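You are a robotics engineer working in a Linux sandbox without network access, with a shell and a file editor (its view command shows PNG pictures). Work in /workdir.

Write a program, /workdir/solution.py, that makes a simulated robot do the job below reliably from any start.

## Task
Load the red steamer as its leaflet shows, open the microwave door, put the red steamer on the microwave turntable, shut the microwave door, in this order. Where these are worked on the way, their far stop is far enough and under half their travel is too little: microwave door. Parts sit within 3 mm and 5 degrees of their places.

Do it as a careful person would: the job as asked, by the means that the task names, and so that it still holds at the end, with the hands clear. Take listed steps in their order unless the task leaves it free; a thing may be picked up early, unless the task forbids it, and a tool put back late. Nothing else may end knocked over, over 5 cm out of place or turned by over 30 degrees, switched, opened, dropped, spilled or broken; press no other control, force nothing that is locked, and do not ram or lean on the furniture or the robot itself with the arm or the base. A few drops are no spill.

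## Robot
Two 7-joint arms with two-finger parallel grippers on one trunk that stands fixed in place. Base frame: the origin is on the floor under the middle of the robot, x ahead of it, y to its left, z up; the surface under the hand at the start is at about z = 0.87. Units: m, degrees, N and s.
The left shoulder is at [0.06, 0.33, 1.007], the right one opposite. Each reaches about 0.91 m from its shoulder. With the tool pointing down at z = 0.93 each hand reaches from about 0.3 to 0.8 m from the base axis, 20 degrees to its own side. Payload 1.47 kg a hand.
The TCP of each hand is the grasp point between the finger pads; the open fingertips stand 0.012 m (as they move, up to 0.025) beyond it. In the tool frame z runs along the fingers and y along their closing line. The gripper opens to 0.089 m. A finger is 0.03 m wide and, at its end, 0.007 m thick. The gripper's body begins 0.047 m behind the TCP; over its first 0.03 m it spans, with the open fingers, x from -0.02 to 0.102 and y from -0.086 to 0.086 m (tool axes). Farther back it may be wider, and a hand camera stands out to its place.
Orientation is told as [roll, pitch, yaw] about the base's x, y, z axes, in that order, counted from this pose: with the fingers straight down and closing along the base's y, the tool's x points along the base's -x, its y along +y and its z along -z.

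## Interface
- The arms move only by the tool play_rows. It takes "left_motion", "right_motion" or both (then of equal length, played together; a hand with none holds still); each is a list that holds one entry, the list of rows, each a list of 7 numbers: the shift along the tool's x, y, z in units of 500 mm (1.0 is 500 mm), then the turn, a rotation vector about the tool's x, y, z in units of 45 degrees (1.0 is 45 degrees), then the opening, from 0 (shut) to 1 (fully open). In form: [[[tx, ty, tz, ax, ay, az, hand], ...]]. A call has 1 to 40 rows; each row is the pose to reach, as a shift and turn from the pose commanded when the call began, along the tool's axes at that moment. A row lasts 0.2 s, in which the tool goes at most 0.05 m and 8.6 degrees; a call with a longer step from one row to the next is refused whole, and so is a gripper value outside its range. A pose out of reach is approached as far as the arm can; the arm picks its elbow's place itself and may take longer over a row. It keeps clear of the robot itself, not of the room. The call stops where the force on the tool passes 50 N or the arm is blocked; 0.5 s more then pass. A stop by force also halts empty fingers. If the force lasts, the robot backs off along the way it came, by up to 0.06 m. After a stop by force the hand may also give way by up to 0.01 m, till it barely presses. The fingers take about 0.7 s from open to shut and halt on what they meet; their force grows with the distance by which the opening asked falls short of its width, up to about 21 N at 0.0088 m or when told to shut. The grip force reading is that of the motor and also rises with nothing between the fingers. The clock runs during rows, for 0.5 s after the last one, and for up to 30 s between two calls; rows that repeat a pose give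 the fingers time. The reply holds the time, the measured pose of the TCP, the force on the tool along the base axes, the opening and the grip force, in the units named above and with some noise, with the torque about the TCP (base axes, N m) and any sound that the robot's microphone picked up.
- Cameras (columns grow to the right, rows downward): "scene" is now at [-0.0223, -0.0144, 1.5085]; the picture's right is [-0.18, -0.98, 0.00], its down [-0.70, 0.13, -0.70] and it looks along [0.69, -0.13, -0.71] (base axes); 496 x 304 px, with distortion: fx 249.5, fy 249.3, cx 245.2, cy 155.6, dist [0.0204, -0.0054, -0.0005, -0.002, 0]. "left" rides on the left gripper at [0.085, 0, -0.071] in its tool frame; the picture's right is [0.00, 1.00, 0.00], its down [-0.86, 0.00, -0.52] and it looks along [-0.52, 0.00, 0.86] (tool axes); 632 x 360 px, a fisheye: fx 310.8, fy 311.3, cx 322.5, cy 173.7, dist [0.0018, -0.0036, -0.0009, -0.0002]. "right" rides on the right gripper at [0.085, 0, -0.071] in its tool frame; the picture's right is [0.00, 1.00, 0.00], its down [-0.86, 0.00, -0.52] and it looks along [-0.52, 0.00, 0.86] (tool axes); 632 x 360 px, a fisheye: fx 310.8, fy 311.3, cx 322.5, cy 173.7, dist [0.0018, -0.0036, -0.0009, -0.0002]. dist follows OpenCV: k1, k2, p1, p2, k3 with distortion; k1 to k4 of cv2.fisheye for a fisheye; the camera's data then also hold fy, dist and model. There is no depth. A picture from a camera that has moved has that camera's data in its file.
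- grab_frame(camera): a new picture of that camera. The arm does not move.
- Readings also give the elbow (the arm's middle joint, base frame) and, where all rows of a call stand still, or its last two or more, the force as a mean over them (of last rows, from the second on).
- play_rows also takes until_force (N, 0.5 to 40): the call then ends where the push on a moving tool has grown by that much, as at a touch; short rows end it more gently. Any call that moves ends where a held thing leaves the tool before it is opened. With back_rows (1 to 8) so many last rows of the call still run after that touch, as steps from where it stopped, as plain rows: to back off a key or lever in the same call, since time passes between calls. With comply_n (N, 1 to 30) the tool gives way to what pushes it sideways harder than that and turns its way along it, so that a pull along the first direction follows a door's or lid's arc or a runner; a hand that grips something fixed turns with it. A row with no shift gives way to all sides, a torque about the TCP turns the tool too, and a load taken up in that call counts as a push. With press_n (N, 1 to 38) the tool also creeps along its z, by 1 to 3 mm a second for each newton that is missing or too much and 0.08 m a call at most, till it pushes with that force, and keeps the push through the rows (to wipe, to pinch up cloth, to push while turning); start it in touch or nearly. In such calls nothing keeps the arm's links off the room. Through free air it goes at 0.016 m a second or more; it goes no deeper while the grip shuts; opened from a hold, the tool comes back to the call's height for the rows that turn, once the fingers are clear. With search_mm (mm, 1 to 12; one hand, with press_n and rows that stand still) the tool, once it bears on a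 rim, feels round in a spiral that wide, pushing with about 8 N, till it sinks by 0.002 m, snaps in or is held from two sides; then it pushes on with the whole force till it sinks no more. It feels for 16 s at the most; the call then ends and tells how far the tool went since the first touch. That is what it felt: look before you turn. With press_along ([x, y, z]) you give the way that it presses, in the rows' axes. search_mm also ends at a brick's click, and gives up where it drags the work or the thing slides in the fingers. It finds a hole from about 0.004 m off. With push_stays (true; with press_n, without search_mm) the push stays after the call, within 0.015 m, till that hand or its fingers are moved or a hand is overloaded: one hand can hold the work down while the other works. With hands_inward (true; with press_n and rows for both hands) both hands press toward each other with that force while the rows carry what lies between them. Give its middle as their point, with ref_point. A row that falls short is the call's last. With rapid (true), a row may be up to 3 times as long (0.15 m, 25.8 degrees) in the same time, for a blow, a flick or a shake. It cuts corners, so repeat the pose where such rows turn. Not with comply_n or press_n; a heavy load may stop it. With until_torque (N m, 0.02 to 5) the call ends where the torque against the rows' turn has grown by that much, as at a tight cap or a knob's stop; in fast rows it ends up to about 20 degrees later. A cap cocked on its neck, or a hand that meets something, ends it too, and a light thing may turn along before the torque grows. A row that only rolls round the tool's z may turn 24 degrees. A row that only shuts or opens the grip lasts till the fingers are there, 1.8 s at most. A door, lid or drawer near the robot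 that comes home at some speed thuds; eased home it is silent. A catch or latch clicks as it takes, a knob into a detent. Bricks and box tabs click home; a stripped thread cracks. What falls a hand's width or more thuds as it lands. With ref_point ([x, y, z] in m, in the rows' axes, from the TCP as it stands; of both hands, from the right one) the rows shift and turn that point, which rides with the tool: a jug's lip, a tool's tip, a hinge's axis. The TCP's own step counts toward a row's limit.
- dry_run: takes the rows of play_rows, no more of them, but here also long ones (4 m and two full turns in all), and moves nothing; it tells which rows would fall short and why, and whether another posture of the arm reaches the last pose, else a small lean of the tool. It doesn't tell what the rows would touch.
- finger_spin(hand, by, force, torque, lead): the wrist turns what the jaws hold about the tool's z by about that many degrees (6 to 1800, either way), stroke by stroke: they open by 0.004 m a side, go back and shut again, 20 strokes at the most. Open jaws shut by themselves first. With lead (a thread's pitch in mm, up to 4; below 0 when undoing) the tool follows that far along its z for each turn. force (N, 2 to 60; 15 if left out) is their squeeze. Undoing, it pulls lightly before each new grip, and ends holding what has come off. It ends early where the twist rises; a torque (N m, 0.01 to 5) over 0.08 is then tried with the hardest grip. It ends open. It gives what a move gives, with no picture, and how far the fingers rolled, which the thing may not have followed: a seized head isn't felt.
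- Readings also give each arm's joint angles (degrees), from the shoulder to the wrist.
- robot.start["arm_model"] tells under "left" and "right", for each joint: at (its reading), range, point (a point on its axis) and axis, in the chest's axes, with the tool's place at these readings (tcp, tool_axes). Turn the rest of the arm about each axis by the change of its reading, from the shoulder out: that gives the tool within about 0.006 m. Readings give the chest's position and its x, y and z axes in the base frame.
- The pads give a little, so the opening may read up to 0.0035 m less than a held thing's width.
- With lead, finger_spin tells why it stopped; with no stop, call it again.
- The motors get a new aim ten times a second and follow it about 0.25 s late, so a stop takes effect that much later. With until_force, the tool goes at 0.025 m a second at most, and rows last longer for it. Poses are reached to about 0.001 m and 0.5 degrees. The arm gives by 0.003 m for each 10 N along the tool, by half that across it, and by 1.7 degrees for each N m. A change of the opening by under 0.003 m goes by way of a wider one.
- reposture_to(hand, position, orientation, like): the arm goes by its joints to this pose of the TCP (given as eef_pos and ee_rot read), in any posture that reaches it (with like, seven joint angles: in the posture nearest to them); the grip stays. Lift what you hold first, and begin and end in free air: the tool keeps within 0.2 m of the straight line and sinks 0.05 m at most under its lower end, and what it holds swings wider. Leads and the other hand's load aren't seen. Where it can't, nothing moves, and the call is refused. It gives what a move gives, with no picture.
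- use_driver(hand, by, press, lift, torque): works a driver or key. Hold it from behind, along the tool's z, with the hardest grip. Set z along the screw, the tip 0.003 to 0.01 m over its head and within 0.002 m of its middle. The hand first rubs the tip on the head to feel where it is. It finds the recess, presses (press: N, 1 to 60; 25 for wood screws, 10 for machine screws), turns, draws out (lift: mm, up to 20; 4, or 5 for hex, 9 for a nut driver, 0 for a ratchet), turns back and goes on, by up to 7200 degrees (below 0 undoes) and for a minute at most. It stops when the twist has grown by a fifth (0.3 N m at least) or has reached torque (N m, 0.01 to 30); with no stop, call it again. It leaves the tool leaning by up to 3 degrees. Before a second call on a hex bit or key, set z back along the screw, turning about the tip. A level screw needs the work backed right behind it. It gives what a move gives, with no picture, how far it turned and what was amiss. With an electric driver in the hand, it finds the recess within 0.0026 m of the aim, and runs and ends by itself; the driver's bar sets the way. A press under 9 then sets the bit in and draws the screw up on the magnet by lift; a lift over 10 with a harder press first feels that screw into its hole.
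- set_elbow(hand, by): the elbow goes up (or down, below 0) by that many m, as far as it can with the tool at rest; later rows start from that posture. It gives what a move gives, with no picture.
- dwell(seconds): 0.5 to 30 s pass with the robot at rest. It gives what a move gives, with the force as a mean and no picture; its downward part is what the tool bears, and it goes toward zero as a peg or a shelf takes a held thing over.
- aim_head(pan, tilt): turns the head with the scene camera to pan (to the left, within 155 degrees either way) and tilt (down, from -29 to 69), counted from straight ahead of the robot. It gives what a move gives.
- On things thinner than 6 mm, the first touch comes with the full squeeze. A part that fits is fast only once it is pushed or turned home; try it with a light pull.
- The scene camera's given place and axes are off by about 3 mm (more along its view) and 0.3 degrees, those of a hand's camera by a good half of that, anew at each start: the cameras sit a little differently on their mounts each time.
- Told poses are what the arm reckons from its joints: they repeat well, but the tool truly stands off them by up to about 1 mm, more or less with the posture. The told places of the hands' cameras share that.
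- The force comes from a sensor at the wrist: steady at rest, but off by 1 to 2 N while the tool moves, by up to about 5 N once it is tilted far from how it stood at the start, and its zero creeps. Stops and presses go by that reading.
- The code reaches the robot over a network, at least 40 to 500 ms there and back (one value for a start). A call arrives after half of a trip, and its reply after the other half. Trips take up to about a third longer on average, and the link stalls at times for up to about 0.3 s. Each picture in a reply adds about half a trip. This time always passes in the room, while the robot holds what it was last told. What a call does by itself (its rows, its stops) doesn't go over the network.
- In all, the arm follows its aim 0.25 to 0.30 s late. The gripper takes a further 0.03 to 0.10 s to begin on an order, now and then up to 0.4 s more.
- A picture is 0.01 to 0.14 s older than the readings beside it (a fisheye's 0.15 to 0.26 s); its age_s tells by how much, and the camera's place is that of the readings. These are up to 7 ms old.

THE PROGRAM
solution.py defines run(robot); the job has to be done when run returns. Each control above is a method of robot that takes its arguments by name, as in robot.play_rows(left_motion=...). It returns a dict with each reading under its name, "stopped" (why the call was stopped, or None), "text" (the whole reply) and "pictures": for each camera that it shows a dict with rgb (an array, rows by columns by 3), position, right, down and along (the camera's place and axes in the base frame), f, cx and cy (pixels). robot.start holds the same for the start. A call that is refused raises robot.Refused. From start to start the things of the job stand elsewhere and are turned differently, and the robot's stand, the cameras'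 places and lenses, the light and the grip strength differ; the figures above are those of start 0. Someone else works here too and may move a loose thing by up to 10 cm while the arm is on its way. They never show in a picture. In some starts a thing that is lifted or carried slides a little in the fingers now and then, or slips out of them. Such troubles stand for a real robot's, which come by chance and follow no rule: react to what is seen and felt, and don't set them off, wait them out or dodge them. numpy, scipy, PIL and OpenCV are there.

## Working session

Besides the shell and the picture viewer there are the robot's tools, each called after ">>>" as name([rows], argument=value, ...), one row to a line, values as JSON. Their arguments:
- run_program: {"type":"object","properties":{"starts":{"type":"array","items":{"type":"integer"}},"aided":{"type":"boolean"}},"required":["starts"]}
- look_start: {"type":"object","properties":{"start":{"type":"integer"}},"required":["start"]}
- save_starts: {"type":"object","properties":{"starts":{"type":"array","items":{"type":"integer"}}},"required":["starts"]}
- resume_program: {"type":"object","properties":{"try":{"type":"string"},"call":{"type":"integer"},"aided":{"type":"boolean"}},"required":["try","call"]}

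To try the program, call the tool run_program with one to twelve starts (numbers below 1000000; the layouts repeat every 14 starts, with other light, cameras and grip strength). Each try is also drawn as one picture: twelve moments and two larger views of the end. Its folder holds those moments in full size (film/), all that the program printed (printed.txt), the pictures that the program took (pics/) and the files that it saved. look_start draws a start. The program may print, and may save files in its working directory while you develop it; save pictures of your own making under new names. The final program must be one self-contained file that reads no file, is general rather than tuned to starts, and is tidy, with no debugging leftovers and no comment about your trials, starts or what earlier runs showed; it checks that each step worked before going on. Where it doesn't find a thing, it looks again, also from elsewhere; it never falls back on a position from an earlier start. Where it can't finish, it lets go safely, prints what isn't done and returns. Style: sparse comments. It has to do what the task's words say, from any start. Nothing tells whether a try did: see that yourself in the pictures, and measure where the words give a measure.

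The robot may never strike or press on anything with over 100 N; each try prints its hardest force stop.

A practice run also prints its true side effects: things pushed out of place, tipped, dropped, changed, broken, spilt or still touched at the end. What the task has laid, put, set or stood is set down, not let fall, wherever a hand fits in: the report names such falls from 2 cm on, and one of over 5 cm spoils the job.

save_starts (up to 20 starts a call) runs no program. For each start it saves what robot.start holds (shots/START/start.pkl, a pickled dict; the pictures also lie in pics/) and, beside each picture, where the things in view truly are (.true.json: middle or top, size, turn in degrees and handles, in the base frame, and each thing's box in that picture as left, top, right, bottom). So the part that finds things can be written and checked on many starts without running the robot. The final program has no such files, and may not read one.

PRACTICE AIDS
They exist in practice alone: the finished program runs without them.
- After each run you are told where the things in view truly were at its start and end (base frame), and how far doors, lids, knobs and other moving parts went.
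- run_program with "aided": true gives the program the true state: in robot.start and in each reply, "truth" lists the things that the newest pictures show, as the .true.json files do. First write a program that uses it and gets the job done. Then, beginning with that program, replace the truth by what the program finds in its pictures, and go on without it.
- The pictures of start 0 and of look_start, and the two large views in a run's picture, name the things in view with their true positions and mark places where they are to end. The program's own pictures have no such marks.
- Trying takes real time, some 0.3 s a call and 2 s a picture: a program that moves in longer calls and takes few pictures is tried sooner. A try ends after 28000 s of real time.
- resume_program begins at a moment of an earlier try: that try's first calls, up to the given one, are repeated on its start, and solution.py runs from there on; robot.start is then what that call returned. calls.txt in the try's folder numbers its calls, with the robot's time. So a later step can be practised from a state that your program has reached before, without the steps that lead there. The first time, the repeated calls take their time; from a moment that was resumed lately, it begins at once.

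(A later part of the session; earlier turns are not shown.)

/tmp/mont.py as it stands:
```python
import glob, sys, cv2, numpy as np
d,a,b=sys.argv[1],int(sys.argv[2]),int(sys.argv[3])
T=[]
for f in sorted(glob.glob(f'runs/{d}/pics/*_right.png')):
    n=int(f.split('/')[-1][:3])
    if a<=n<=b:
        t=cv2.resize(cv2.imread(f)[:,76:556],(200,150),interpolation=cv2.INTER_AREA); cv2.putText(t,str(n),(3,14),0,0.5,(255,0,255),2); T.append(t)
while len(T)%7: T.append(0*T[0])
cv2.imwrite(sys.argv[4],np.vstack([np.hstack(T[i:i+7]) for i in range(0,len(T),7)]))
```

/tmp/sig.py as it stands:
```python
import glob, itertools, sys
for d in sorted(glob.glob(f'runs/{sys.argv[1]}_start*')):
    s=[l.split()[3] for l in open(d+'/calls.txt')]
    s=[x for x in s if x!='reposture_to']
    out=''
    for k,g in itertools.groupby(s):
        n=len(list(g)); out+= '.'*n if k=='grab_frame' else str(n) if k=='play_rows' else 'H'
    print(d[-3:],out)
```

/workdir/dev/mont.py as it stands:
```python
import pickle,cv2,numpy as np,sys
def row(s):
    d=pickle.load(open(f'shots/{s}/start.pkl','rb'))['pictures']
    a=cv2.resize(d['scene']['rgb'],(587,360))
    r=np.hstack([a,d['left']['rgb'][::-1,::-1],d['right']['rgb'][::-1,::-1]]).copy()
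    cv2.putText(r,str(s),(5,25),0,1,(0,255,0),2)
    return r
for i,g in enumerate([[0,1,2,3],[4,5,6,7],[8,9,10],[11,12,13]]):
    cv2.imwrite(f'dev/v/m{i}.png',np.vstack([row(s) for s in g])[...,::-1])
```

>>> run_program(starts=[193,194,195,196,197,198,199,200,203,205,207,208])

```text
start 193: the program ran to its end; ended at 1249 s after 554 calls; force stops 0; side effects: none; picture: runs/047_start193/film.png
truly, at the start (base frame, m): red steamer middle [0.328, -0.375, 0.885], turned -101.0 degrees; green steamer basket middle [0.311, -0.569, 0.899], turned -86.0 degrees; corn piece middle [0.569, -0.172, 0.886], turned 159.0 degrees; corn piece middle [0.631, -0.22, 0.89], turned 6.0 degrees; corn piece middle [0.756, -0.31, 0.886], turned -92.0 degrees; corn piece middle [0.615, -0.417, 0.89], turned -90.0 degrees; white steamer basket middle [0.323, -0.738, 0.899], turned -86.0 degrees; dumpling middle [0.505, -0.257, 0.889], turned 162.0 degrees; dumpling middle [0.613, -0.306, 0.889], turned -119.0 degrees; dumpling middle [0.513, -0.36, 0.889], turned -30.0 degrees; dumpling middle [0.555, -0.417, 0.889], turned -90.0 degrees; red steamer lid middle [0.334, -0.908, 0.888], turned -86.0 degrees; white vent plug middle [0.723, -0.453, 0.883], turned 70.0 degrees; microwave door middle [0.638, 0.154, 1.039], turned to 0.0 degrees (shut 0.0, open 100.0); power level key middle [0.615, -0.08, 1.096], slid to -0.0 (shut 0.0, open 0.001); one key middle [0.615, -0.066, 1.076], slid to -0.0 (shut 0.0, open 0.001)
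truly, at the end (base frame, m): red steamer middle [0.773, 0.146, 0.963], turned -66.0 degrees; green steamer basket middle [0.794, 0.154, 0.997], turned 114.0 degrees; corn piece middle [0.752, 0.171, 0.998], turned -29.0 degrees; corn piece middle [0.837, 0.138, 0.998], turned 69.0 degrees; white steamer basket middle [0.794, 0.154, 1.041], turned 114.0 degrees; dumpling middle [0.78, 0.11, 1.041], turned -143.0 degrees; dumpling middle [0.752, 0.17, 1.041], turned 40.0 degrees; dumpling middle [0.812, 0.199, 1.041], turned 39.0 degrees; dumpling middle [0.838, 0.138, 1.041], turned 23.0 degrees; white vent plug middle [0.795, 0.154, 1.089], turned -162.0 degrees; microwave door middle [0.638, 0.154, 1.039], turned to 0.0 degrees (shut 0.0, open 100.0); long steamer tray middle [0.323, -0.738, 0.876], turned -86.0 degrees; mug middle [0.53, -0.54, 0.917], turned -125.0 degrees; mug middle [0.545, -0.68, 0.917], turned 160.0 degrees
truly, parts that move: microwave door turns from 0 (shut) to 100 (open) degrees: 0 at the start, 0 to 99.3 on the way, 0 at the end; power level key slides from 0 (shut) to 1 (open) mm: -0 at the start, -0 to -0 on the way, -0 at the end; one key slides from 0 (shut) to 1 (open) mm: -0 at the start, -0 to -0 on the way, -0 at the end; reheat key slides from 0 (shut) to 1 (open) mm: -0 at the start, -0 to -0 on the way, -0 at the end; hot drink key slides from 0 (shut) to 1 (open) mm: -0 at the start, -0 to -0 on the way, -0 at the end; four key slides from 0 (shut) to 1 (open) mm: -0 at the start, -0 to -0 on the way, -0 at the end; eight key slides from 0 (shut) to 1 (open) mm: -0 at the start, -0 to -0 on the way, -0 at the end; seven key slides from 0 (shut) to 1 (open) mm: -0 at the start, -0 to -0 on the way, -0 at the end
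Done.

start 194: the program ran to its end; ended at 1079 s after 541 calls; force stops 0; side effects: none; picture: runs/047_start194/film.png
truly, at the start (base frame, m): red steamer middle [0.314, -0.352, 0.885], turned -99.0 degrees; green steamer basket middle [0.302, -0.559, 0.899], turned -88.0 degrees; corn piece middle [0.707, -0.322, 0.886], turned -38.0 degrees; corn piece middle [0.615, -0.295, 0.89], turned -90.0 degrees; corn piece middle [0.615, -0.356, 0.89], turned -90.0 degrees; corn piece middle [0.615, -0.417, 0.89], turned -90.0 degrees; white steamer basket middle [0.308, -0.729, 0.899], turned -88.0 degrees; dumpling middle [0.555, -0.234, 0.889], turned -90.0 degrees; dumpling middle [0.722, -0.428, 0.885], turned 91.0 degrees; dumpling middle [0.555, -0.356, 0.889], turned -90.0 degrees; dumpling middle [0.555, -0.417, 0.889], turned -90.0 degrees; red steamer lid middle [0.315, -0.899, 0.888], turned -88.0 degrees; white vent plug middle [0.43, -0.336, 0.883], turned 72.0 degrees; microwave door middle [0.638, 0.154, 1.039], turned to 0.0 degrees (shut 0.0, open 100.0); one key middle [0.615, -0.066, 1.076], slid to -0.0 (shut 0.0, open 0.001); two key middle [0.615, -0.08, 1.076], slid to -0.0 (shut 0.0, open 0.001)
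truly, at the end (base frame, m): red steamer middle [0.774, 0.151, 0.963], turned -67.0 degrees; green steamer basket middle [0.794, 0.159, 0.997], turned 113.0 degrees; corn piece middle [0.777, 0.117, 0.998], turned 30.0 degrees; corn piece middle [0.751, 0.176, 0.998], turned 98.0 degrees; corn piece middle [0.812, 0.202, 0.998], turned 8.0 degrees; corn piece middle [0.837, 0.142, 0.998], turned 68.0 degrees; white steamer basket middle [0.795, 0.159, 1.041], turned 113.0 degrees; dumpling middle [0.813, 0.203, 1.041], turned -37.0 degrees; dumpling middle [0.838, 0.141, 1.041], turned -95.0 degrees; dumpling middle [0.752, 0.176, 1.041], turned 73.0 degrees; dumpling middle [0.779, 0.117, 1.041], turned -67.0 degrees; white vent plug middle [0.796, 0.159, 1.089], turned 92.0 degrees; microwave door middle [0.638, 0.154, 1.039], turned to 0.0 degrees (shut 0.0, open 100.0); long steamer tray middle [0.308, -0.729, 0.876], turned -88.0 degrees; mug middle [0.53, -0.54, 0.917], turned -125.0 degrees; mug middle [0.545, -0.68, 0.917], turned 160.0 degrees
truly, parts that move: microwave door turns from 0 (shut) to 100 (open) degrees: 0 at the start, 0 to 99.3 on the way, 0 at the end; one key slides from 0 (shut) to 1 (open) mm: -0 at the start, -0 to -0 on the way, -0 at the end; two key slides from 0 (shut) to 1 (open) mm: -0 at the start, -0 to -0 on the way, -0 at the end; reheat key slides from 0 (shut) to 1 (open) mm: -0 at the start, -0 to -0 on the way, -0 at the end; hot drink key slides from 0 (shut) to 1 (open) mm: -0 at the start, -0 to -0 on the way, -0 at the end; four key slides from 0 (shut) to 1 (open) mm: -0 at the start, -0 to -0 on the way, -0 at the end; power level key slides from 0 (shut) to 1 (open) mm: -0 at the start, -0 to -0 on the way, -0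 at the end; eight key slides from 0 (shut) to 1 (open) mm: -0 at the start, -0 to -0 on the way, -0 at the end
Done.

start 195: the program ran to its end; ended at 1037 s after 523 calls; force stops 0; side effects: none; picture: runs/047_start195/film.png
truly, at the start (base frame, m): red steamer middle [0.315, -0.273, 0.885], turned -75.0 degrees; green steamer basket middle [0.323, -0.488, 0.899], turned -93.0 degrees; corn piece middle [0.714, -0.168, 0.886], turned -38.0 degrees; corn piece middle [0.595, -0.183, 0.89], turned -39.0 degrees; corn piece middle [0.615, -0.256, 0.89], turned -90.0 degrees; corn piece middle [0.615, -0.317, 0.89], turned -90.0 degrees; white steamer basket middle [0.313, -0.658, 0.899], turned -93.0 degrees; dumpling middle [0.509, -0.186, 0.889], turned 114.0 degrees; dumpling middle [0.738, -0.369, 0.885], turned 132.0 degrees; dumpling middle [0.765, -0.241, 0.885], turned 123.0 degrees; dumpling middle [0.555, -0.316, 0.889], turned -90.0 degrees; red steamer lid middle [0.302, -0.828, 0.888], turned -93.0 degrees; white vent plug middle [0.527, -0.256, 0.887], turned -101.0 degrees; microwave door middle [0.638, 0.254, 1.039], turned to 0.0 degrees (shut 0.0, open 100.0); microwave turntable top [0.792, 0.257, 0.948], turned -90.0 degrees; power level key middle [0.615, 0.02, 1.096], slid to -0.0 (shut 0.0, open 0.001)
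truly, at the end (base frame, m): red steamer middle [0.772, 0.248, 0.963], turned -68.0 degrees; green steamer basket middle [0.792, 0.256, 0.997], turned 22.0 degrees; white steamer basket middle [0.791, 0.256, 1.041], turned 112.0 degrees; red steamer lid middle [0.792, 0.256, 1.074], turned 112.0 degrees; white vent plug middle [0.792, 0.256, 1.089], turned 17.0 degrees; microwave door middle [0.638, 0.254, 1.039], turned to 0.0 degrees (shut 0.0, open 100.0); microwave turntable top [0.792, 0.257, 0.948], turned -90.0 degrees; long steamer tray middle [0.313, -0.658, 0.876], turned -93.0 degrees; mug middle [0.545, -0.58, 0.917], turned 160.0 degrees; mug middle [0.53, -0.44, 0.917], turned -125.0 degrees; cereal bowl middle [0.565, -0.75, 0.904], turned -90.0 degrees
truly, parts that move: microwave door turns from 0 (shut) to 100 (open) degrees: 0 at the start, 0 to 99.7 on the way, 0 at the end; power level key slides from 0 (shut) to 1 (open) mm: -0 at the start, -0 to -0 on the way, -0 at the end; reheat key slides from 0 (shut) to 1 (open) mm: -0 at the start, -0 to -0 on the way, -0 at the end; hot drink key slides from 0 (shut) to 1 (open) mm: -0 at the start, -0 to -0 on the way, -0 at the end; one key slides from 0 (shut) to 1 (open) mm: -0 at the start, -0 to -0 on the way, -0 at the end; nine key slides from 0 (shut) to 1 (open) mm: -0 at the start, -0 to -0 on the way, -0 at the end; steam veg key slides from 0 (shut) to 1 (open) mm: -0 at the start, -0 to -0 on the way, -0 at the end; oats key slides from 0 (shut) to 1 (open) mm: -0 at the start, -0 to -0 on the way, -0 at the end
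Done.

start 196: the program ran to its end; ended at 997 s after 555 calls; force stops 0; side effects: none; picture: runs/047_start196/film.png
truly, at the start (base frame, m): red steamer middle [0.321, -0.358, 0.885], turned 101.0 degrees; green steamer basket middle [0.296, -0.562, 0.899], turned -87.0 degrees; corn piece middle [0.527, -0.173, 0.886], turned 15.0 degrees; corn piece middle [0.74, -0.422, 0.886], turned 59.0 degrees; corn piece middle [0.615, -0.356, 0.89], turned -90.0 degrees; corn piece middle [0.593, -0.422, 0.89], turned 123.0 degrees; white steamer basket middle [0.313, -0.725, 0.899], turned -180.0 degrees; dumpling middle [0.623, -0.231, 0.889], turned 147.0 degrees; dumpling middle [0.514, -0.25, 0.889], turned -25.0 degrees; dumpling middle [0.555, -0.356, 0.889], turned -90.0 degrees; dumpling middle [0.527, -0.414, 0.889], turned -109.0 degrees; red steamer lid middle [0.314, -0.902, 0.888], turned -87.0 degrees; white vent plug middle [0.501, -0.311, 0.887], turned 140.0 degrees; microwave door middle [0.638, 0.154, 1.039], turned to 0.0 degrees (shut 0.0, open 100.0); one key middle [0.615, -0.066, 1.076], slid to -0.0 (shut 0.0, open 0.001); power level key middle [0.615, -0.08, 1.096], slid to -0.0 (shut 0.0, open 0.001)
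truly, at the end (base frame, m): red steamer middle [0.772, 0.149, 0.963], turned -67.0 degrees; green steamer basket middle [0.792, 0.158, 0.997], turned 114.0 degrees; corn piece middle [0.75, 0.174, 0.998], turned -171.0 degrees; corn piece middle [0.809, 0.201, 0.998], turned 142.0 degrees; corn piece middle [0.836, 0.141, 0.998], turned 69.0 degrees; corn piece middle [0.776, 0.114, 0.998], turned 162.0 degrees; white steamer basket middle [0.792, 0.157, 1.041], turned 24.0 degrees; dumpling middle [0.836, 0.139, 1.041], turned 119.0 degrees; dumpling middle [0.749, 0.173, 1.041], turned 69.0 degrees; dumpling middle [0.774, 0.112, 1.041], turned -86.0 degrees; white vent plug middle [0.792, 0.157, 1.089], turned -106.0 degrees; microwave door middle [0.638, 0.154, 1.039], turned to 0.0 degrees (shut 0.0, open 100.0); long steamer tray middle [0.305, -0.732, 0.876], turned -87.0 degrees; mug middle [0.53, -0.54, 0.917], turned -125.0 degrees; mug middle [0.545, -0.68, 0.917], turned 160.0 degrees
truly, parts that move: microwave door turns from 0 (shut) to 100 (open) degrees: 0 at the start, 0 to 99.1 on the way, 0 at the end; one key slides from 0 (shut) to 1 (open) mm: -0 at the start, -0 to -0 on the way, -0 at the end; power level key slides from 0 (shut) to 1 (open) mm: -0 at the start, -0 to -0 on the way, -0 at the end; reheat key slides from 0 (shut) to 1 (open) mm: -0 at the start, -0 to -0 on the way, -0 at the end; hot drink key slides from 0 (shut) to 1 (open) mm: -0 at the start, -0 to -0 on the way, -0 at the end; four key slides from 0 (shut) to 1 (open) mm: -0 at the start, -0 to -0 on the way, -0 at the end; eight key slides from 0 (shut) to 1 (open) mm: -0 at the start, -0 to -0 on the way, -0 at the end; seven key slides from 0 (shut) to 1 (open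) mm: -0 at the start, -0 to -0 on the way, -0 at the end
Done.

start 197: the program ran to its end; ended at 1011 s after 514 calls; force stops 0; side effects: none; picture: runs/047_start197/film.png
truly, at the start (base frame, m): red steamer middle [0.343, -0.339, 0.885], turned -88.0 degrees; green steamer basket middle [0.348, -0.526, 0.899], turned -92.0 degrees; corn piece middle [0.489, -0.245, 0.89], turned 23.0 degrees; corn piece middle [0.625, -0.258, 0.89], turned -32.0 degrees; corn piece middle [0.624, -0.381, 0.89], turned -40.0 degrees; corn piece middle [0.668, -0.476, 0.886], turned -90.0 degrees; white steamer basket middle [0.342, -0.696, 0.899], turned -92.0 degrees; dumpling middle [0.555, -0.233, 0.889], turned -90.0 degrees; dumpling middle [0.555, -0.294, 0.889], turned -90.0 degrees; dumpling middle [0.735, -0.308, 0.885], turned -170.0 degrees; dumpling middle [0.555, -0.416, 0.889], turned -90.0 degrees; red steamer lid middle [0.337, -0.866, 0.888], turned -92.0 degrees; white vent plug middle [0.485, -0.314, 0.887], turned 17.0 degrees; microwave door middle [0.638, 0.154, 1.039], turned to 0.0 degrees (shut 0.0, open 100.0); one key middle [0.615, -0.066, 1.076], slid to -0.0 (shut 0.0, open 0.001); power level key middle [0.615, -0.08, 1.096], slid to -0.0 (shut 0.0, open 0.001)
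truly, at the end (base frame, m): red steamer middle [0.772, 0.151, 0.963], turned -67.0 degrees; green steamer basket middle [0.793, 0.161, 0.997], turned 23.0 degrees; corn piece middle [0.775, 0.116, 0.998], turned -90.0 degrees; corn piece middle [0.811, 0.204, 0.998], turned 36.0 degrees; corn piece middle [0.836, 0.143, 0.998], turned 119.0 degrees; corn piece middle [0.749, 0.178, 0.998], turned 128.0 degrees; white steamer basket middle [0.793, 0.16, 1.041], turned 113.0 degrees; dumpling middle [0.836, 0.143, 1.041], turned 53.0 degrees; dumpling middle [0.749, 0.177, 1.041], turned 68.0 degrees; dumpling middle [0.775, 0.116, 1.041], turned -67.0 degrees; white vent plug middle [0.793, 0.161, 1.089], turned 129.0 degrees; microwave door middle [0.638, 0.154, 1.039], turned to 0.0 degrees (shut 0.0, open 100.0); long steamer tray middle [0.342, -0.696, 0.876], turned -92.0 degrees; mug middle [0.53, -0.54, 0.917], turned -125.0 degrees; mug middle [0.545, -0.68, 0.917], turned 160.0 degrees
truly, parts that move: microwave door turns from 0 (shut) to 100 (open) degrees: 0 at the start, 0 to 99.2 on the way, 0 at the end; one key slides from 0 (shut) to 1 (open) mm: -0 at the start, -0 to -0 on the way, -0 at the end; power level key slides from 0 (shut) to 1 (open) mm: -0 at the start, -0 to -0 on the way, -0 at the end; reheat key slides from 0 (shut) to 1 (open) mm: -0 at the start, -0 to -0 on the way, -0 at the end; hot drink key slides from 0 (shut) to 1 (open) mm: -0 at the start, -0 to -0 on the way, -0 at the end; four key slides from 0 (shut) to 1 (open) mm: -0 at the start, -0 to -0 on the way, -0 at the end; eight key slides from 0 (shut) to 1 (open) mm: -0 at the start, -0 to -0 on the way, -0 at the end; seven key slides from 0 (shut) to 1 (open)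 mm: -0 at the start, -0 to -0 on the way, -0 at the end
Done.

start 198: the program ran to its end; ended at 960 s after 521 calls; force stops 0; side effects: none; picture: runs/047_start198/film.png
truly, at the start (base frame, m): red steamer middle [0.347, -0.366, 0.885], turned -93.0 degrees; green steamer basket middle [0.368, -0.577, 0.899], turned 89.0 degrees; corn piece middle [0.737, -0.47, 0.886], turned -96.0 degrees; corn piece middle [0.748, -0.238, 0.886], turned -134.0 degrees; corn piece middle [0.615, -0.356, 0.89], turned -90.0 degrees; corn piece middle [0.615, -0.417, 0.89], turned -90.0 degrees; white steamer basket middle [0.347, -0.731, 0.899], turned -91.0 degrees; dumpling middle [0.527, -0.239, 0.889], turned 55.0 degrees; dumpling middle [0.739, -0.321, 0.885], turned -131.0 degrees; dumpling middle [0.555, -0.356, 0.889], turned -90.0 degrees; dumpling middle [0.555, -0.417, 0.889], turned -90.0 degrees; red steamer lid middle [0.345, -0.901, 0.888], turned -91.0 degrees; white vent plug middle [0.489, -0.177, 0.883], turned 132.0 degrees; microwave door middle [0.638, 0.154, 1.039], turned to 0.0 degrees (shut 0.0, open 100.0); microwave turntable top [0.792, 0.157, 0.948], turned -90.0 degrees; power level key middle [0.615, -0.08, 1.096], slid to -0.0 (shut 0.0, open 0.001)
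truly, at the end (base frame, m): red steamer middle [0.772, 0.146, 0.963], turned -67.0 degrees; green steamer basket middle [0.792, 0.156, 0.997], turned -157.0 degrees; corn piece middle [0.749, 0.173, 0.998], turned 78.0 degrees; corn piece middle [0.809, 0.199, 0.999], turned -80.0 degrees; corn piece middle [0.775, 0.113, 0.998], turned -22.0 degrees; corn piece middle [0.837, 0.139, 0.998], turned 128.0 degrees; white steamer basket middle [0.793, 0.155, 1.041], turned 113.0 degrees; dumpling middle [0.811, 0.199, 1.041], turned 109.0 degrees; dumpling middle [0.75, 0.173, 1.041], turned 83.0 degrees; dumpling middle [0.837, 0.139, 1.041], turned 23.0 degrees; red steamer lid middle [0.794, 0.156, 1.074], turned 113.0 degrees; white vent plug middle [0.794, 0.156, 1.089], turned -115.0 degrees; microwave door middle [0.638, 0.154, 1.039], turned to 0.0 degrees (shut 0.0, open 100.0); microwave turntable top [0.792, 0.157, 0.948], turned -90.0 degrees; long steamer tray middle [0.347, -0.731, 0.876], turned -91.0 degrees; mug middle [0.53, -0.54, 0.917], turned -125.0 degrees
truly, parts that move: microwave door turns from 0 (shut) to 100 (open) degrees: 0 at the start, 0 to 99.3 on the way, 0 at the end; power level key slides from 0 (shut) to 1 (open) mm: -0 at the start, -0 to -0 on the way, -0 at the end; reheat key slides from 0 (shut) to 1 (open) mm: -0 at the start, -0 to -0 on the way, -0 at the end; hot drink key slides from 0 (shut) to 1 (open) mm: -0 at the start, -0 to -0 on the way, -0 at the end; one key slides from 0 (shut) to 1 (open) mm: -0 at the start, -0 to -0 on the way, -0 at the end; eight key slides from 0 (shut) to 1 (open) mm: -0 at the start, -0 to -0 on the way, -0 at the end; oats key slides from 0 (shut) to 1 (open) mm: -0 at the start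, -0 to -0 on the way, -0 at the end; steam veg key slides from 0 (shut) to 1 (open) mm: -0 at the start, -0 to -0 on the way, -0 at the end
Done.

start 199: the program ran to its end; ended at 1100 s after 515 calls; force stops 0; side effects: none; picture: runs/047_start199/film.png
truly, at the start (base frame, m): red steamer middle [0.298, -0.242, 0.885], turned -90.0 degrees; green steamer basket middle [0.314, -0.483, 0.899], turned -90.0 degrees; corn piece middle [0.611, -0.127, 0.89], turned -94.0 degrees; corn piece middle [0.607, -0.187, 0.89], turned -94.0 degrees; corn piece middle [0.543, -0.209, 0.89], turned -110.0 degrees; corn piece middle [0.702, -0.366, 0.886], turned -165.0 degrees; white steamer basket middle [0.315, -0.653, 0.899], turned -90.0 degrees; dumpling middle [0.551, -0.123, 0.889], turned -94.0 degrees; dumpling middle [0.726, -0.266, 0.885], turned -170.0 degrees; dumpling middle [0.701, -0.167, 0.885], turned 106.0 degrees; dumpling middle [0.601, -0.297, 0.889], turned -41.0 degrees; red steamer lid middle [0.316, -0.823, 0.888], turned -90.0 degrees; white vent plug middle [0.476, -0.112, 0.887], turned 168.0 degrees; microwave door middle [0.638, 0.254, 1.039], turned to 0.0 degrees (shut 0.0, open 100.0); microwave turntable top [0.792, 0.257, 0.948], turned -90.0 degrees; power level key middle [0.615, 0.02, 1.096], slid to -0.0 (shut 0.0, open 0.001)
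truly, at the end (base frame, m): red steamer middle [0.773, 0.247, 0.963], turned -66.0 degrees; green steamer basket middle [0.793, 0.257, 0.997], turned 24.0 degrees; white steamer basket middle [0.793, 0.258, 1.041], turned 114.0 degrees; red steamer lid middle [0.793, 0.258, 1.074], turned 114.0 degrees; white vent plug middle [0.793, 0.258, 1.089], turned -78.0 degrees; microwave door middle [0.638, 0.254, 1.039], turned to 0.0 degrees (shut 0.0, open 100.0); long steamer tray middle [0.315, -0.653, 0.876], turned -90.0 degrees; mug middle [0.545, -0.58, 0.917], turned 160.0 degrees; mug middle [0.53, -0.44, 0.917], turned -125.0 degrees; cereal bowl middle [0.565, -0.75, 0.904], turned -90.0 degrees
truly, parts that move: microwave door turns from 0 (shut) to 100 (open) degrees: 0 at the start, 0 to 99.4 on the way, 0 at the end; power level key slides from 0 (shut) to 1 (open) mm: -0 at the start, -0 to -0 on the way, -0 at the end; reheat key slides from 0 (shut) to 1 (open) mm: -0 at the start, -0 to -0 on the way, -0 at the end; hot drink key slides from 0 (shut) to 1 (open) mm: -0 at the start, -0 to -0 on the way, -0 at the end; one key slides from 0 (shut) to 1 (open) mm: -0 at the start, -0 to -0 on the way, -0 at the end; nine key slides from 0 (shut) to 1 (open) mm: -0 at the start, -0 to -0 on the way, -0 at the end; steam veg key slides from 0 (shut) to 1 (open) mm: -0 at the start, -0 to -0 on the way, -0 at the end; oats key slides from 0 (shut) to 1 (open) mm: -0 at the start, -0 to -0 on the way, -0 at the end
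Done.

start 200: the program ran to its end; ended at 1069 s after 525 calls; force stops 0; side effects: none; picture: runs/047_start200/film.png
truly, at the start (base frame, m): red steamer middle [0.297, -0.345, 0.885], turned -88.0 degrees; green steamer basket middle [0.299, -0.535, 0.899], turned -89.0 degrees; corn piece middle [0.724, -0.371, 0.886], turned -103.0 degrees; corn piece middle [0.613, -0.294, 0.89], turned -90.0 degrees; corn piece middle [0.738, -0.226, 0.886], turned 54.0 degrees; corn piece middle [0.493, -0.43, 0.89], turned 78.0 degrees; white steamer basket middle [0.302, -0.705, 0.899], turned -89.0 degrees; dumpling middle [0.553, -0.233, 0.889], turned -90.0 degrees; dumpling middle [0.553, -0.294, 0.889], turned -90.0 degrees; dumpling middle [0.737, -0.459, 0.885], turned 115.0 degrees; dumpling middle [0.553, -0.416, 0.889], turned -90.0 degrees; red steamer lid middle [0.304, -0.875, 0.888], turned -89.0 degrees; white vent plug middle [0.536, -0.341, 0.887], turned -90.0 degrees; microwave door middle [0.638, 0.154, 1.039], turned to 0.0 degrees (shut 0.0, open 100.0); mug middle [0.53, -0.54, 0.917], turned -125.0 degrees; one key middle [0.615, -0.066, 1.076], slid to -0.0 (shut 0.0, open 0.001)
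truly, at the end (base frame, m): red steamer middle [0.771, 0.149, 0.963], turned -67.0 degrees; green steamer basket middle [0.79, 0.157, 0.997], turned 113.0 degrees; corn piece middle [0.833, 0.138, 0.998], turned 55.0 degrees; corn piece middle [0.809, 0.201, 0.998], turned -23.0 degrees; corn piece middle [0.772, 0.113, 0.999], turned -20.0 degrees; white steamer basket middle [0.791, 0.156, 1.041], turned 113.0 degrees; dumpling middle [0.809, 0.198, 1.041], turned -37.0 degrees; dumpling middle [0.747, 0.174, 1.041], turned 22.0 degrees; dumpling middle [0.772, 0.113, 1.041], turned 18.0 degrees; dumpling middle [0.833, 0.138, 1.041], turned 23.0 degrees; white vent plug middle [0.79, 0.155, 1.089], turned 23.0 degrees; microwave door middle [0.638, 0.154, 1.039], turned to 0.0 degrees (shut 0.0, open 100.0); long steamer tray middle [0.302, -0.705, 0.876], turned -89.0 degrees; mug middle [0.53, -0.54, 0.917], turned -125.0 degrees; mug middle [0.545, -0.68, 0.917], turned 160.0 degrees
truly, parts that move: microwave door turns from 0 (shut) to 100 (open) degrees: 0 at the start, 0 to 99.7 on the way, 0 at the end; one key slides from 0 (shut) to 1 (open) mm: -0 at the start, -0 to -0 on the way, -0 at the end; hot drink key slides from 0 (shut) to 1 (open) mm: -0 at the start, -0 to -0 on the way, -0 at the end; reheat key slides from 0 (shut) to 1 (open) mm: -0 at the start, -0 to -0 on the way, -0 at the end; four key slides from 0 (shut) to 1 (open) mm: -0 at the start, -0 to -0 on the way, -0 at the end; seven key slides from 0 (shut) to 1 (open) mm: -0 at the start, -0 to -0 on the way, -0 at the end; power level key slides from 0 (shut) to 1 (open) mm: -0 at the start, -0 to -0 on the way, -0 at the end; eight key slides from 0 (shut) to 1 (open) mm: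 -0 at the start, -0 to -0 on the way, -0 at the end
Done.

start 203: the program ran to its end; ended at 954 s after 580 calls; force stops 0; side effects: steamer dumpling1 on the floor; picture: runs/047_start203/film.png
truly, at the start (base frame, m): red steamer middle [0.355, -0.241, 0.885], turned -91.0 degrees; green steamer basket middle [0.363, -0.424, 0.899], turned -89.0 degrees; corn piece middle [0.732, -0.201, 0.886], turned 77.0 degrees; corn piece middle [0.681, -0.125, 0.89], turned -165.0 degrees; corn piece middle [0.792, -0.087, 0.886], turned -46.0 degrees; corn piece middle [0.742, -0.33, 0.886], turned -175.0 degrees; white steamer basket middle [0.367, -0.594, 0.899], turned -89.0 degrees; dumpling middle [0.56, -0.103, 0.889], turned 66.0 degrees; dumpling middle [0.751, -0.269, 0.885], turned 106.0 degrees; dumpling middle [0.571, -0.192, 0.889], turned 50.0 degrees; dumpling middle [0.605, -0.267, 0.889], turned -90.0 degrees; red steamer lid middle [0.371, -0.764, 0.888], turned -89.0 degrees; white vent plug middle [0.5, -0.266, 0.883], turned 63.0 degrees; microwave door middle [0.688, 0.304, 1.039], turned to 0.0 degrees (shut 0.0, open 100.0); reheat key middle [0.664, 0.033, 1.094], slid to -0.0 (shut 0.0, open 0.001); power level key middle [0.665, 0.07, 1.096], slid to -0.0 (shut 0.0, open 0.001)
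truly, at the end (base frame, m): red steamer middle [0.347, -0.139, 0.885], turned 180.0 degrees; green steamer basket middle [0.348, -0.16, 0.919], turned -90.0 degrees; corn piece middle [0.314, -0.126, 0.92], turned 130.0 degrees; corn piece middle [0.315, -0.191, 0.92], turned 165.0 degrees; corn piece middle [0.381, -0.126, 0.92], turned -56.0 degrees; white steamer basket middle [0.347, -0.159, 0.963], turned 0.0 degrees; dumpling middle [0.379, -0.126, 0.963], turned 79.0 degrees; dumpling middle [0.376, 0.163, 0.017], turned 169.0 degrees; dumpling middle [0.314, -0.192, 0.963], turned 80.0 degrees; dumpling middle [0.314, -0.126, 0.963], turned 180.0 degrees; red steamer lid middle [0.371, -0.764, 0.888], turned -89.0 degrees; white vent plug middle [0.5, -0.266, 0.883], turned 63.0 degrees; microwave door middle [0.688, 0.304, 1.039], turned to 0.0 degrees (shut 0.0, open 100.0); long steamer tray middle [0.367, -0.594, 0.876], turned -89.0 degrees; mug middle [0.595, -0.53, 0.917], turned 160.0 degrees; cereal bowl middle [0.615, -0.7, 0.904], turned -90.0 degrees
truly, parts that move: microwave door turns from 0 (shut) to 100 (open) degrees: 0 at the start, 0 to 0 on the way, 0 at the end; reheat key slides from 0 (shut) to 1 (open) mm: -0 at the start, -0 to -0 on the way, -0 at the end; power level key slides from 0 (shut) to 1 (open) mm: -0 at the start, -0 to -0 on the way, -0 at the end; hot drink key slides from 0 (shut) to 1 (open) mm: -0 at the start, -0 to -0 on the way, -0 at the end; three key slides from 0 (shut) to 1 (open) mm: -0 at the start, -0 to -0 on the way, -0 at the end; one key slides from 0 (shut) to 1 (open) mm: -0 at the start, -0 to -0 on the way, -0 at the end; four key slides from 0 (shut) to 1 (open) mm: -0 at the start, -0 to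 -0 on the way, -0 at the end; nine key slides from 0 (shut) to 1 (open) mm: -0 at the start, -0 to -0 on the way, -0 at the end
Stopped: no dumpling is found. Not done: put the dumplings in, put the lid on, push the vent plug in, open the door, put the steamer in, centre it on the turntable, shut the door.

start 205: the program ran to its end; ended at 1137 s after 518 calls; force stops 0; side effects: none; picture: runs/047_start205/film.png
truly, at the start (base frame, m): red steamer middle [0.343, -0.473, 0.885], turned -93.0 degrees; green steamer basket middle [0.318, -0.698, 0.899], turned -90.0 degrees; corn piece middle [0.717, -0.415, 0.886], turned 164.0 degrees; corn piece middle [0.615, -0.447, 0.89], turned 141.0 degrees; corn piece middle [0.745, -0.545, 0.886], turned 56.0 degrees; corn piece middle [0.615, -0.517, 0.89], turned -90.0 degrees; white steamer basket middle [0.317, -0.868, 0.899], turned -90.0 degrees; dumpling middle [0.751, -0.318, 0.885], turned 41.0 degrees; dumpling middle [0.555, -0.395, 0.889], turned -90.0 degrees; dumpling middle [0.555, -0.456, 0.889], turned -90.0 degrees; dumpling middle [0.555, -0.517, 0.889], turned -90.0 degrees; red steamer lid middle [0.316, -1.038, 0.888], turned -90.0 degrees; white vent plug middle [0.546, -0.332, 0.887], turned -169.0 degrees; microwave door middle [0.638, 0.054, 1.039], turned to 0.0 degrees (shut 0.0, open 100.0); one key middle [0.615, -0.166, 1.076], slid to -0.0 (shut 0.0, open 0.001); power level key middle [0.615, -0.18, 1.096], slid to -0.0 (shut 0.0, open 0.001)
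truly, at the end (base frame, m): red steamer middle [0.771, 0.049, 0.963], turned -67.0 degrees; green steamer basket middle [0.792, 0.058, 0.997], turned 113.0 degrees; corn piece middle [0.749, 0.076, 0.998], turned -38.0 degrees; corn piece middle [0.773, 0.015, 0.998], turned -135.0 degrees; corn piece middle [0.808, 0.102, 0.998], turned 139.0 degrees; corn piece middle [0.835, 0.042, 0.998], turned 68.0 degrees; white steamer basket middle [0.792, 0.059, 1.041], turned 113.0 degrees; dumpling middle [0.749, 0.077, 1.041], turned 69.0 degrees; dumpling middle [0.775, 0.015, 1.041], turned 9.0 degrees; dumpling middle [0.809, 0.103, 1.041], turned -81.0 degrees; white vent plug middle [0.791, 0.059, 1.089], turned -71.0 degrees; microwave door middle [0.638, 0.054, 1.039], turned to 0.0 degrees (shut 0.0, open 100.0); mug middle [0.53, -0.64, 0.917], turned -125.0 degrees; mug middle [0.545, -0.78, 0.917], turned 160.0 degrees; long steamer tray middle [0.317, -0.868, 0.876], turned -90.0 degrees; lunch tray middle [0.56, -0.425, 0.876], turned -90.0 degrees
truly, parts that move: microwave door turns from 0 (shut) to 100 (open) degrees: 0 at the start, 0 to 99.1 on the way, 0 at the end; one key slides from 0 (shut) to 1 (open) mm: -0 at the start, -0 to -0 on the way, -0 at the end; power level key slides from 0 (shut) to 1 (open) mm: -0 at the start, -0 to -0 on the way, -0 at the end; reheat key slides from 0 (shut) to 1 (open) mm: -0 at the start, -0 to -0 on the way, -0 at the end; hot drink key slides from 0 (shut) to 1 (open) mm: -0 at the start, -0 to -0 on the way, -0 at the end; soup key slides from 0 (shut) to 1 (open) mm: -0 at the start, -0 to -0 on the way, -0 at the end; steam veg key slides from 0 (shut) to 1 (open) mm: -0 at the start, -0 to -0 on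 the way, -0 at the end; melt key slides from 0 (shut) to 1 (open) mm: -0 at the start, -0 to -0 on the way, -0 at the end
Done.

start 207: the program ran to its end; ended at 1162 s after 645 calls; force stops 0; side effects: none; picture: runs/047_start207/film.png
truly, at the start (base frame, m): red steamer middle [0.328, -0.375, 0.885], turned -101.0 degrees; green steamer basket middle [0.311, -0.569, 0.899], turned -86.0 degrees; corn piece middle [0.569, -0.172, 0.886], turned 159.0 degrees; corn piece middle [0.631, -0.22, 0.89], turned 6.0 degrees; corn piece middle [0.756, -0.31, 0.886], turned -92.0 degrees; corn piece middle [0.615, -0.417, 0.89], turned -90.0 degrees; white steamer basket middle [0.323, -0.738, 0.899], turned -86.0 degrees; dumpling middle [0.505, -0.257, 0.889], turned 162.0 degrees; dumpling middle [0.613, -0.306, 0.889], turned -119.0 degrees; dumpling middle [0.513, -0.36, 0.889], turned -30.0 degrees; dumpling middle [0.555, -0.417, 0.889], turned -90.0 degrees; red steamer lid middle [0.334, -0.908, 0.888], turned -86.0 degrees; white vent plug middle [0.723, -0.453, 0.883], turned 70.0 degrees; microwave door middle [0.638, 0.154, 1.039], turned to 0.0 degrees (shut 0.0, open 100.0); microwave turntable top [0.792, 0.157, 0.948], turned -90.0 degrees; power level key middle [0.615, -0.08, 1.096], slid to -0.0 (shut 0.0, open 0.001)
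truly, at the end (base frame, m): red steamer middle [0.771, 0.146, 0.963], turned -68.0 degrees; green steamer basket middle [0.791, 0.156, 0.997], turned 112.0 degrees; corn piece middle [0.81, 0.199, 0.999], turned -120.0 degrees; corn piece middle [0.834, 0.139, 0.998], turned -151.0 degrees; corn piece middle [0.748, 0.175, 0.998], turned 66.0 degrees; corn piece middle [0.774, 0.114, 0.998], turned -23.0 degrees; white steamer basket middle [0.792, 0.157, 1.041], turned 112.0 degrees; dumpling middle [0.811, 0.201, 1.042], turned -146.0 degrees; dumpling middle [0.75, 0.175, 1.041], turned 38.0 degrees; dumpling middle [0.774, 0.114, 1.041], turned 37.0 degrees; dumpling middle [0.835, 0.14, 1.041], turned 23.0 degrees; red steamer lid middle [0.792, 0.157, 1.074], turned 112.0 degrees; white vent plug middle [0.792, 0.157, 1.089], turned -164.0 degrees; microwave door middle [0.638, 0.154, 1.039], turned to 0.0 degrees (shut 0.0, open 100.0); long steamer tray middle [0.323, -0.738, 0.876], turned -86.0 degrees; mug middle [0.53, -0.54, 0.917], turned -125.0 degrees
truly, parts that move: microwave door turns from 0 (shut) to 100 (open) degrees: 0 at the start, 0 to 98.9 on the way, 0 at the end; power level key slides from 0 (shut) to 1 (open) mm: -0 at the start, -0 to -0 on the way, -0 at the end; reheat key slides from 0 (shut) to 1 (open) mm: -0 at the start, -0 to -0 on the way, -0 at the end; hot drink key slides from 0 (shut) to 1 (open) mm: -0 at the start, -0 to -0 on the way, -0 at the end; one key slides from 0 (shut) to 1 (open) mm: -0 at the start, -0 to -0 on the way, -0 at the end; eight key slides from 0 (shut) to 1 (open) mm: -0 at the start, -0 to -0 on the way, -0 at the end; oats key slides from 0 (shut) to 1 (open) mm: -0 at the start, -0 to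 -0 on the way, -0 at the end; steam veg key slides from 0 (shut) to 1 (open) mm: -0 at the start, -0 to -0 on the way, -0 at the end
Done.

start 208: the program ran to its end; ended at 1160 s after 560 calls; force stops 0; side effects: none; picture: runs/047_start208/film.png
truly, at the start (base frame, m): red steamer middle [0.314, -0.352, 0.885], turned -99.0 degrees; green steamer basket middle [0.302, -0.559, 0.899], turned -88.0 degrees; corn piece middle [0.707, -0.322, 0.886], turned -38.0 degrees; corn piece middle [0.615, -0.295, 0.89], turned -90.0 degrees; corn piece middle [0.615, -0.356, 0.89], turned -90.0 degrees; corn piece middle [0.615, -0.417, 0.89], turned -90.0 degrees; white steamer basket middle [0.308, -0.729, 0.899], turned -88.0 degrees; dumpling middle [0.555, -0.234, 0.889], turned -90.0 degrees; dumpling middle [0.722, -0.428, 0.885], turned 91.0 degrees; dumpling middle [0.555, -0.356, 0.889], turned -90.0 degrees; dumpling middle [0.555, -0.417, 0.889], turned -90.0 degrees; red steamer lid middle [0.315, -0.899, 0.888], turned -88.0 degrees; white vent plug middle [0.43, -0.336, 0.883], turned 72.0 degrees; microwave door middle [0.638, 0.154, 1.039], turned to 0.0 degrees (shut 0.0, open 100.0); one key middle [0.615, -0.066, 1.076], slid to -0.0 (shut 0.0, open 0.001); power level key middle [0.615, -0.08, 1.096], slid to -0.0 (shut 0.0, open 0.001)
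truly, at the end (base frame, m): red steamer middle [0.773, 0.15, 0.963], turned -67.0 degrees; green steamer basket middle [0.793, 0.16, 0.997], turned 113.0 degrees; corn piece middle [0.75, 0.178, 0.998], turned 120.0 degrees; corn piece middle [0.775, 0.117, 0.998], turned -22.0 degrees; corn piece middle [0.811, 0.204, 0.999], turned 98.0 degrees; corn piece middle [0.837, 0.143, 0.998], turned 68.0 degrees; white steamer basket middle [0.793, 0.16, 1.041], turned 113.0 degrees; dumpling middle [0.751, 0.178, 1.041], turned 54.0 degrees; dumpling middle [0.775, 0.118, 1.041], turned 175.0 degrees; dumpling middle [0.81, 0.204, 1.041], turned -7.0 degrees; dumpling middle [0.836, 0.144, 1.041], turned 23.0 degrees; white vent plug middle [0.793, 0.161, 1.089], turned 89.0 degrees; microwave door middle [0.638, 0.154, 1.039], turned to 0.0 degrees (shut 0.0, open 100.0); long steamer tray middle [0.308, -0.729, 0.876], turned -88.0 degrees; mug middle [0.53, -0.54, 0.917], turned -125.0 degrees; mug middle [0.545, -0.68, 0.917], turned 160.0 degrees
truly, parts that move: microwave door turns from 0 (shut) to 100 (open) degrees: 0 at the start, 0 to 99.2 on the way, 0 at the end; one key slides from 0 (shut) to 1 (open) mm: -0 at the start, -0 to -0 on the way, -0 at the end; power level key slides from 0 (shut) to 1 (open) mm: -0 at the start, -0 to -0 on the way, -0 at the end; reheat key slides from 0 (shut) to 1 (open) mm: -0 at the start, -0 to -0 on the way, -0 at the end; hot drink key slides from 0 (shut) to 1 (open) mm: -0 at the start, -0 to -0 on the way, -0 at the end; four key slides from 0 (shut) to 1 (open) mm: -0 at the start, -0 to -0 on the way, -0 at the end; eight key slides from 0 (shut) to 1 (open) mm: -0 at the start, -0 to -0 on the way, -0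 at the end; seven key slides from 0 (shut) to 1 (open) mm: -0 at the start, -0 to -0 on the way, -0 at the end
Done.
```

```bash
cd /workdir && export OMP_NUM_THREADS=1; python3 /tmp/sig.py 047; ls runs/047_start203/pics | grep right.png | tr '\n' ' ' | sed 's/_right.png//g'; python3 /tmp/mont.py 047_start203 285 440 /tmp/m1.png
```

```text
193 ...................4.19..4.5.1.13...4.6.10..4.5.10..4.6.10..4.6.10..4.6.1.13...4.6.10..4.6.10..4.5.9..4.6.10..4.6.10..4.6.10...4.6.10.H.6..15..19.9.14.
194 ....................3.17..4.16.4.6.1.10...4.6.10..4.6.10..4.6.10..4.6.10..4.6.1.10...4.6.9..3.6.9..4.6.8..3.6.9..4.6.10...4.6.10.H.6..15..19.9.14.
195 1...................3.15..4.6.10...4.6.10..4.9...3.5.9..4.6.9..4.6.10..3.6.11...3.6.10..4.6.9..4.6.10..4.6.9..4.6.10...4.6.10.H.6..15..19.9.14.
196 ...................4.15..4.6.1.10...4.6.51..4.6.10..4.6.9..4.6.10..4.6.1.10...3.6.10..4.6.10..4.6.10..4.6.9..4.6.10...4.6.10.H.6..15..19.9.14.
197 ....................4.16..4.6.10...4.6.10..4.6.9..4.6.10...4.6.9..4.6.1.9...3.6.10..4.6.10..4.6.10..4.6.10..4.5.10...4.6.10.H.6..15..19.9.14.
198 ...................4.19..4.6.13...4.6.10..4.6.10..4.6.10..4.6.10..4.6.1.13...4.6.9..4.7.9..4.6.10..4.6.9..4.6.11...4.6.10.H.6..15..19.9.14.
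199 ....................4.19..4.6.1.13...3.6.10..3.6.10..4.6.10..4.6.10..3.6.1.12...4.6.10..4.6.9..4.6.9..4.6.10..4.5.10...4.6.10.H.6..15..19.9.14.
200 .....................4.18..4.6.1.13...4.6.10..4.6.10..4.6.9..3.6.9..4.6.1.13...4.6.10..4.6.9..4.6.10..4.6.10..3.6.10...4.6.9.H.5..15..19.9.14.
203 1...................4.18..4.6.13...4.6.52..4.6.52..4.6.10.4.6.9..4.6.9..4.6.1.13...4.6.9..3.6.10..4.6.10..4.6.9..................................................
205 ....................4.19..3.5.12...4.5.9..4.6.10..4.6.10..3.6.10..3.5.13...4.6.10..4.6.9..4.6.9..4.6.10..4.6.1.10...4.6.10.H.6..15..19.9.14.
207 1...................3.1.4.15..4.6.1.10...4.6.10..4.6.50..4.5.9.4.6.10.4.6.10..4.6.9.4.6.10..4.6.1.10...4.6.10..4.6.9..4.6.10..3.6.9..4.6.10...4.6.10.5H.6..15..18.9.14.
208 ...................4.5..4.19..4.16.3.6.1.13...4.5.10..4.6.10..3.6.10..4.6.9..3.6.1.13...4.6.10..3.6.10..4.6.10..4.6.10..4.6.9...4.6.10.H.6..15..19.9.14.
000 005 008 010 012 015 017 019 022 025 027 030 032 035 037 041 044 046 050 052 060 086 089 096 105 123 125 128 136 147 207 209 216 224 283 286 293 301 314 321 329 341 343 349 358 370 372 378 386 388 404 406 408 415 424 436 438 443 452 465 467 473 483 495 497 505 514 525 528 530 532 534 536 538 540 542 544 547 549 551 553 555 558 560 562 565 567 569 571 573 575 577 582 584 587 589 591 593 595 597 599 601 604 606 609 611 613 615 617 619 621 623 625 627 629 631 633 
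```

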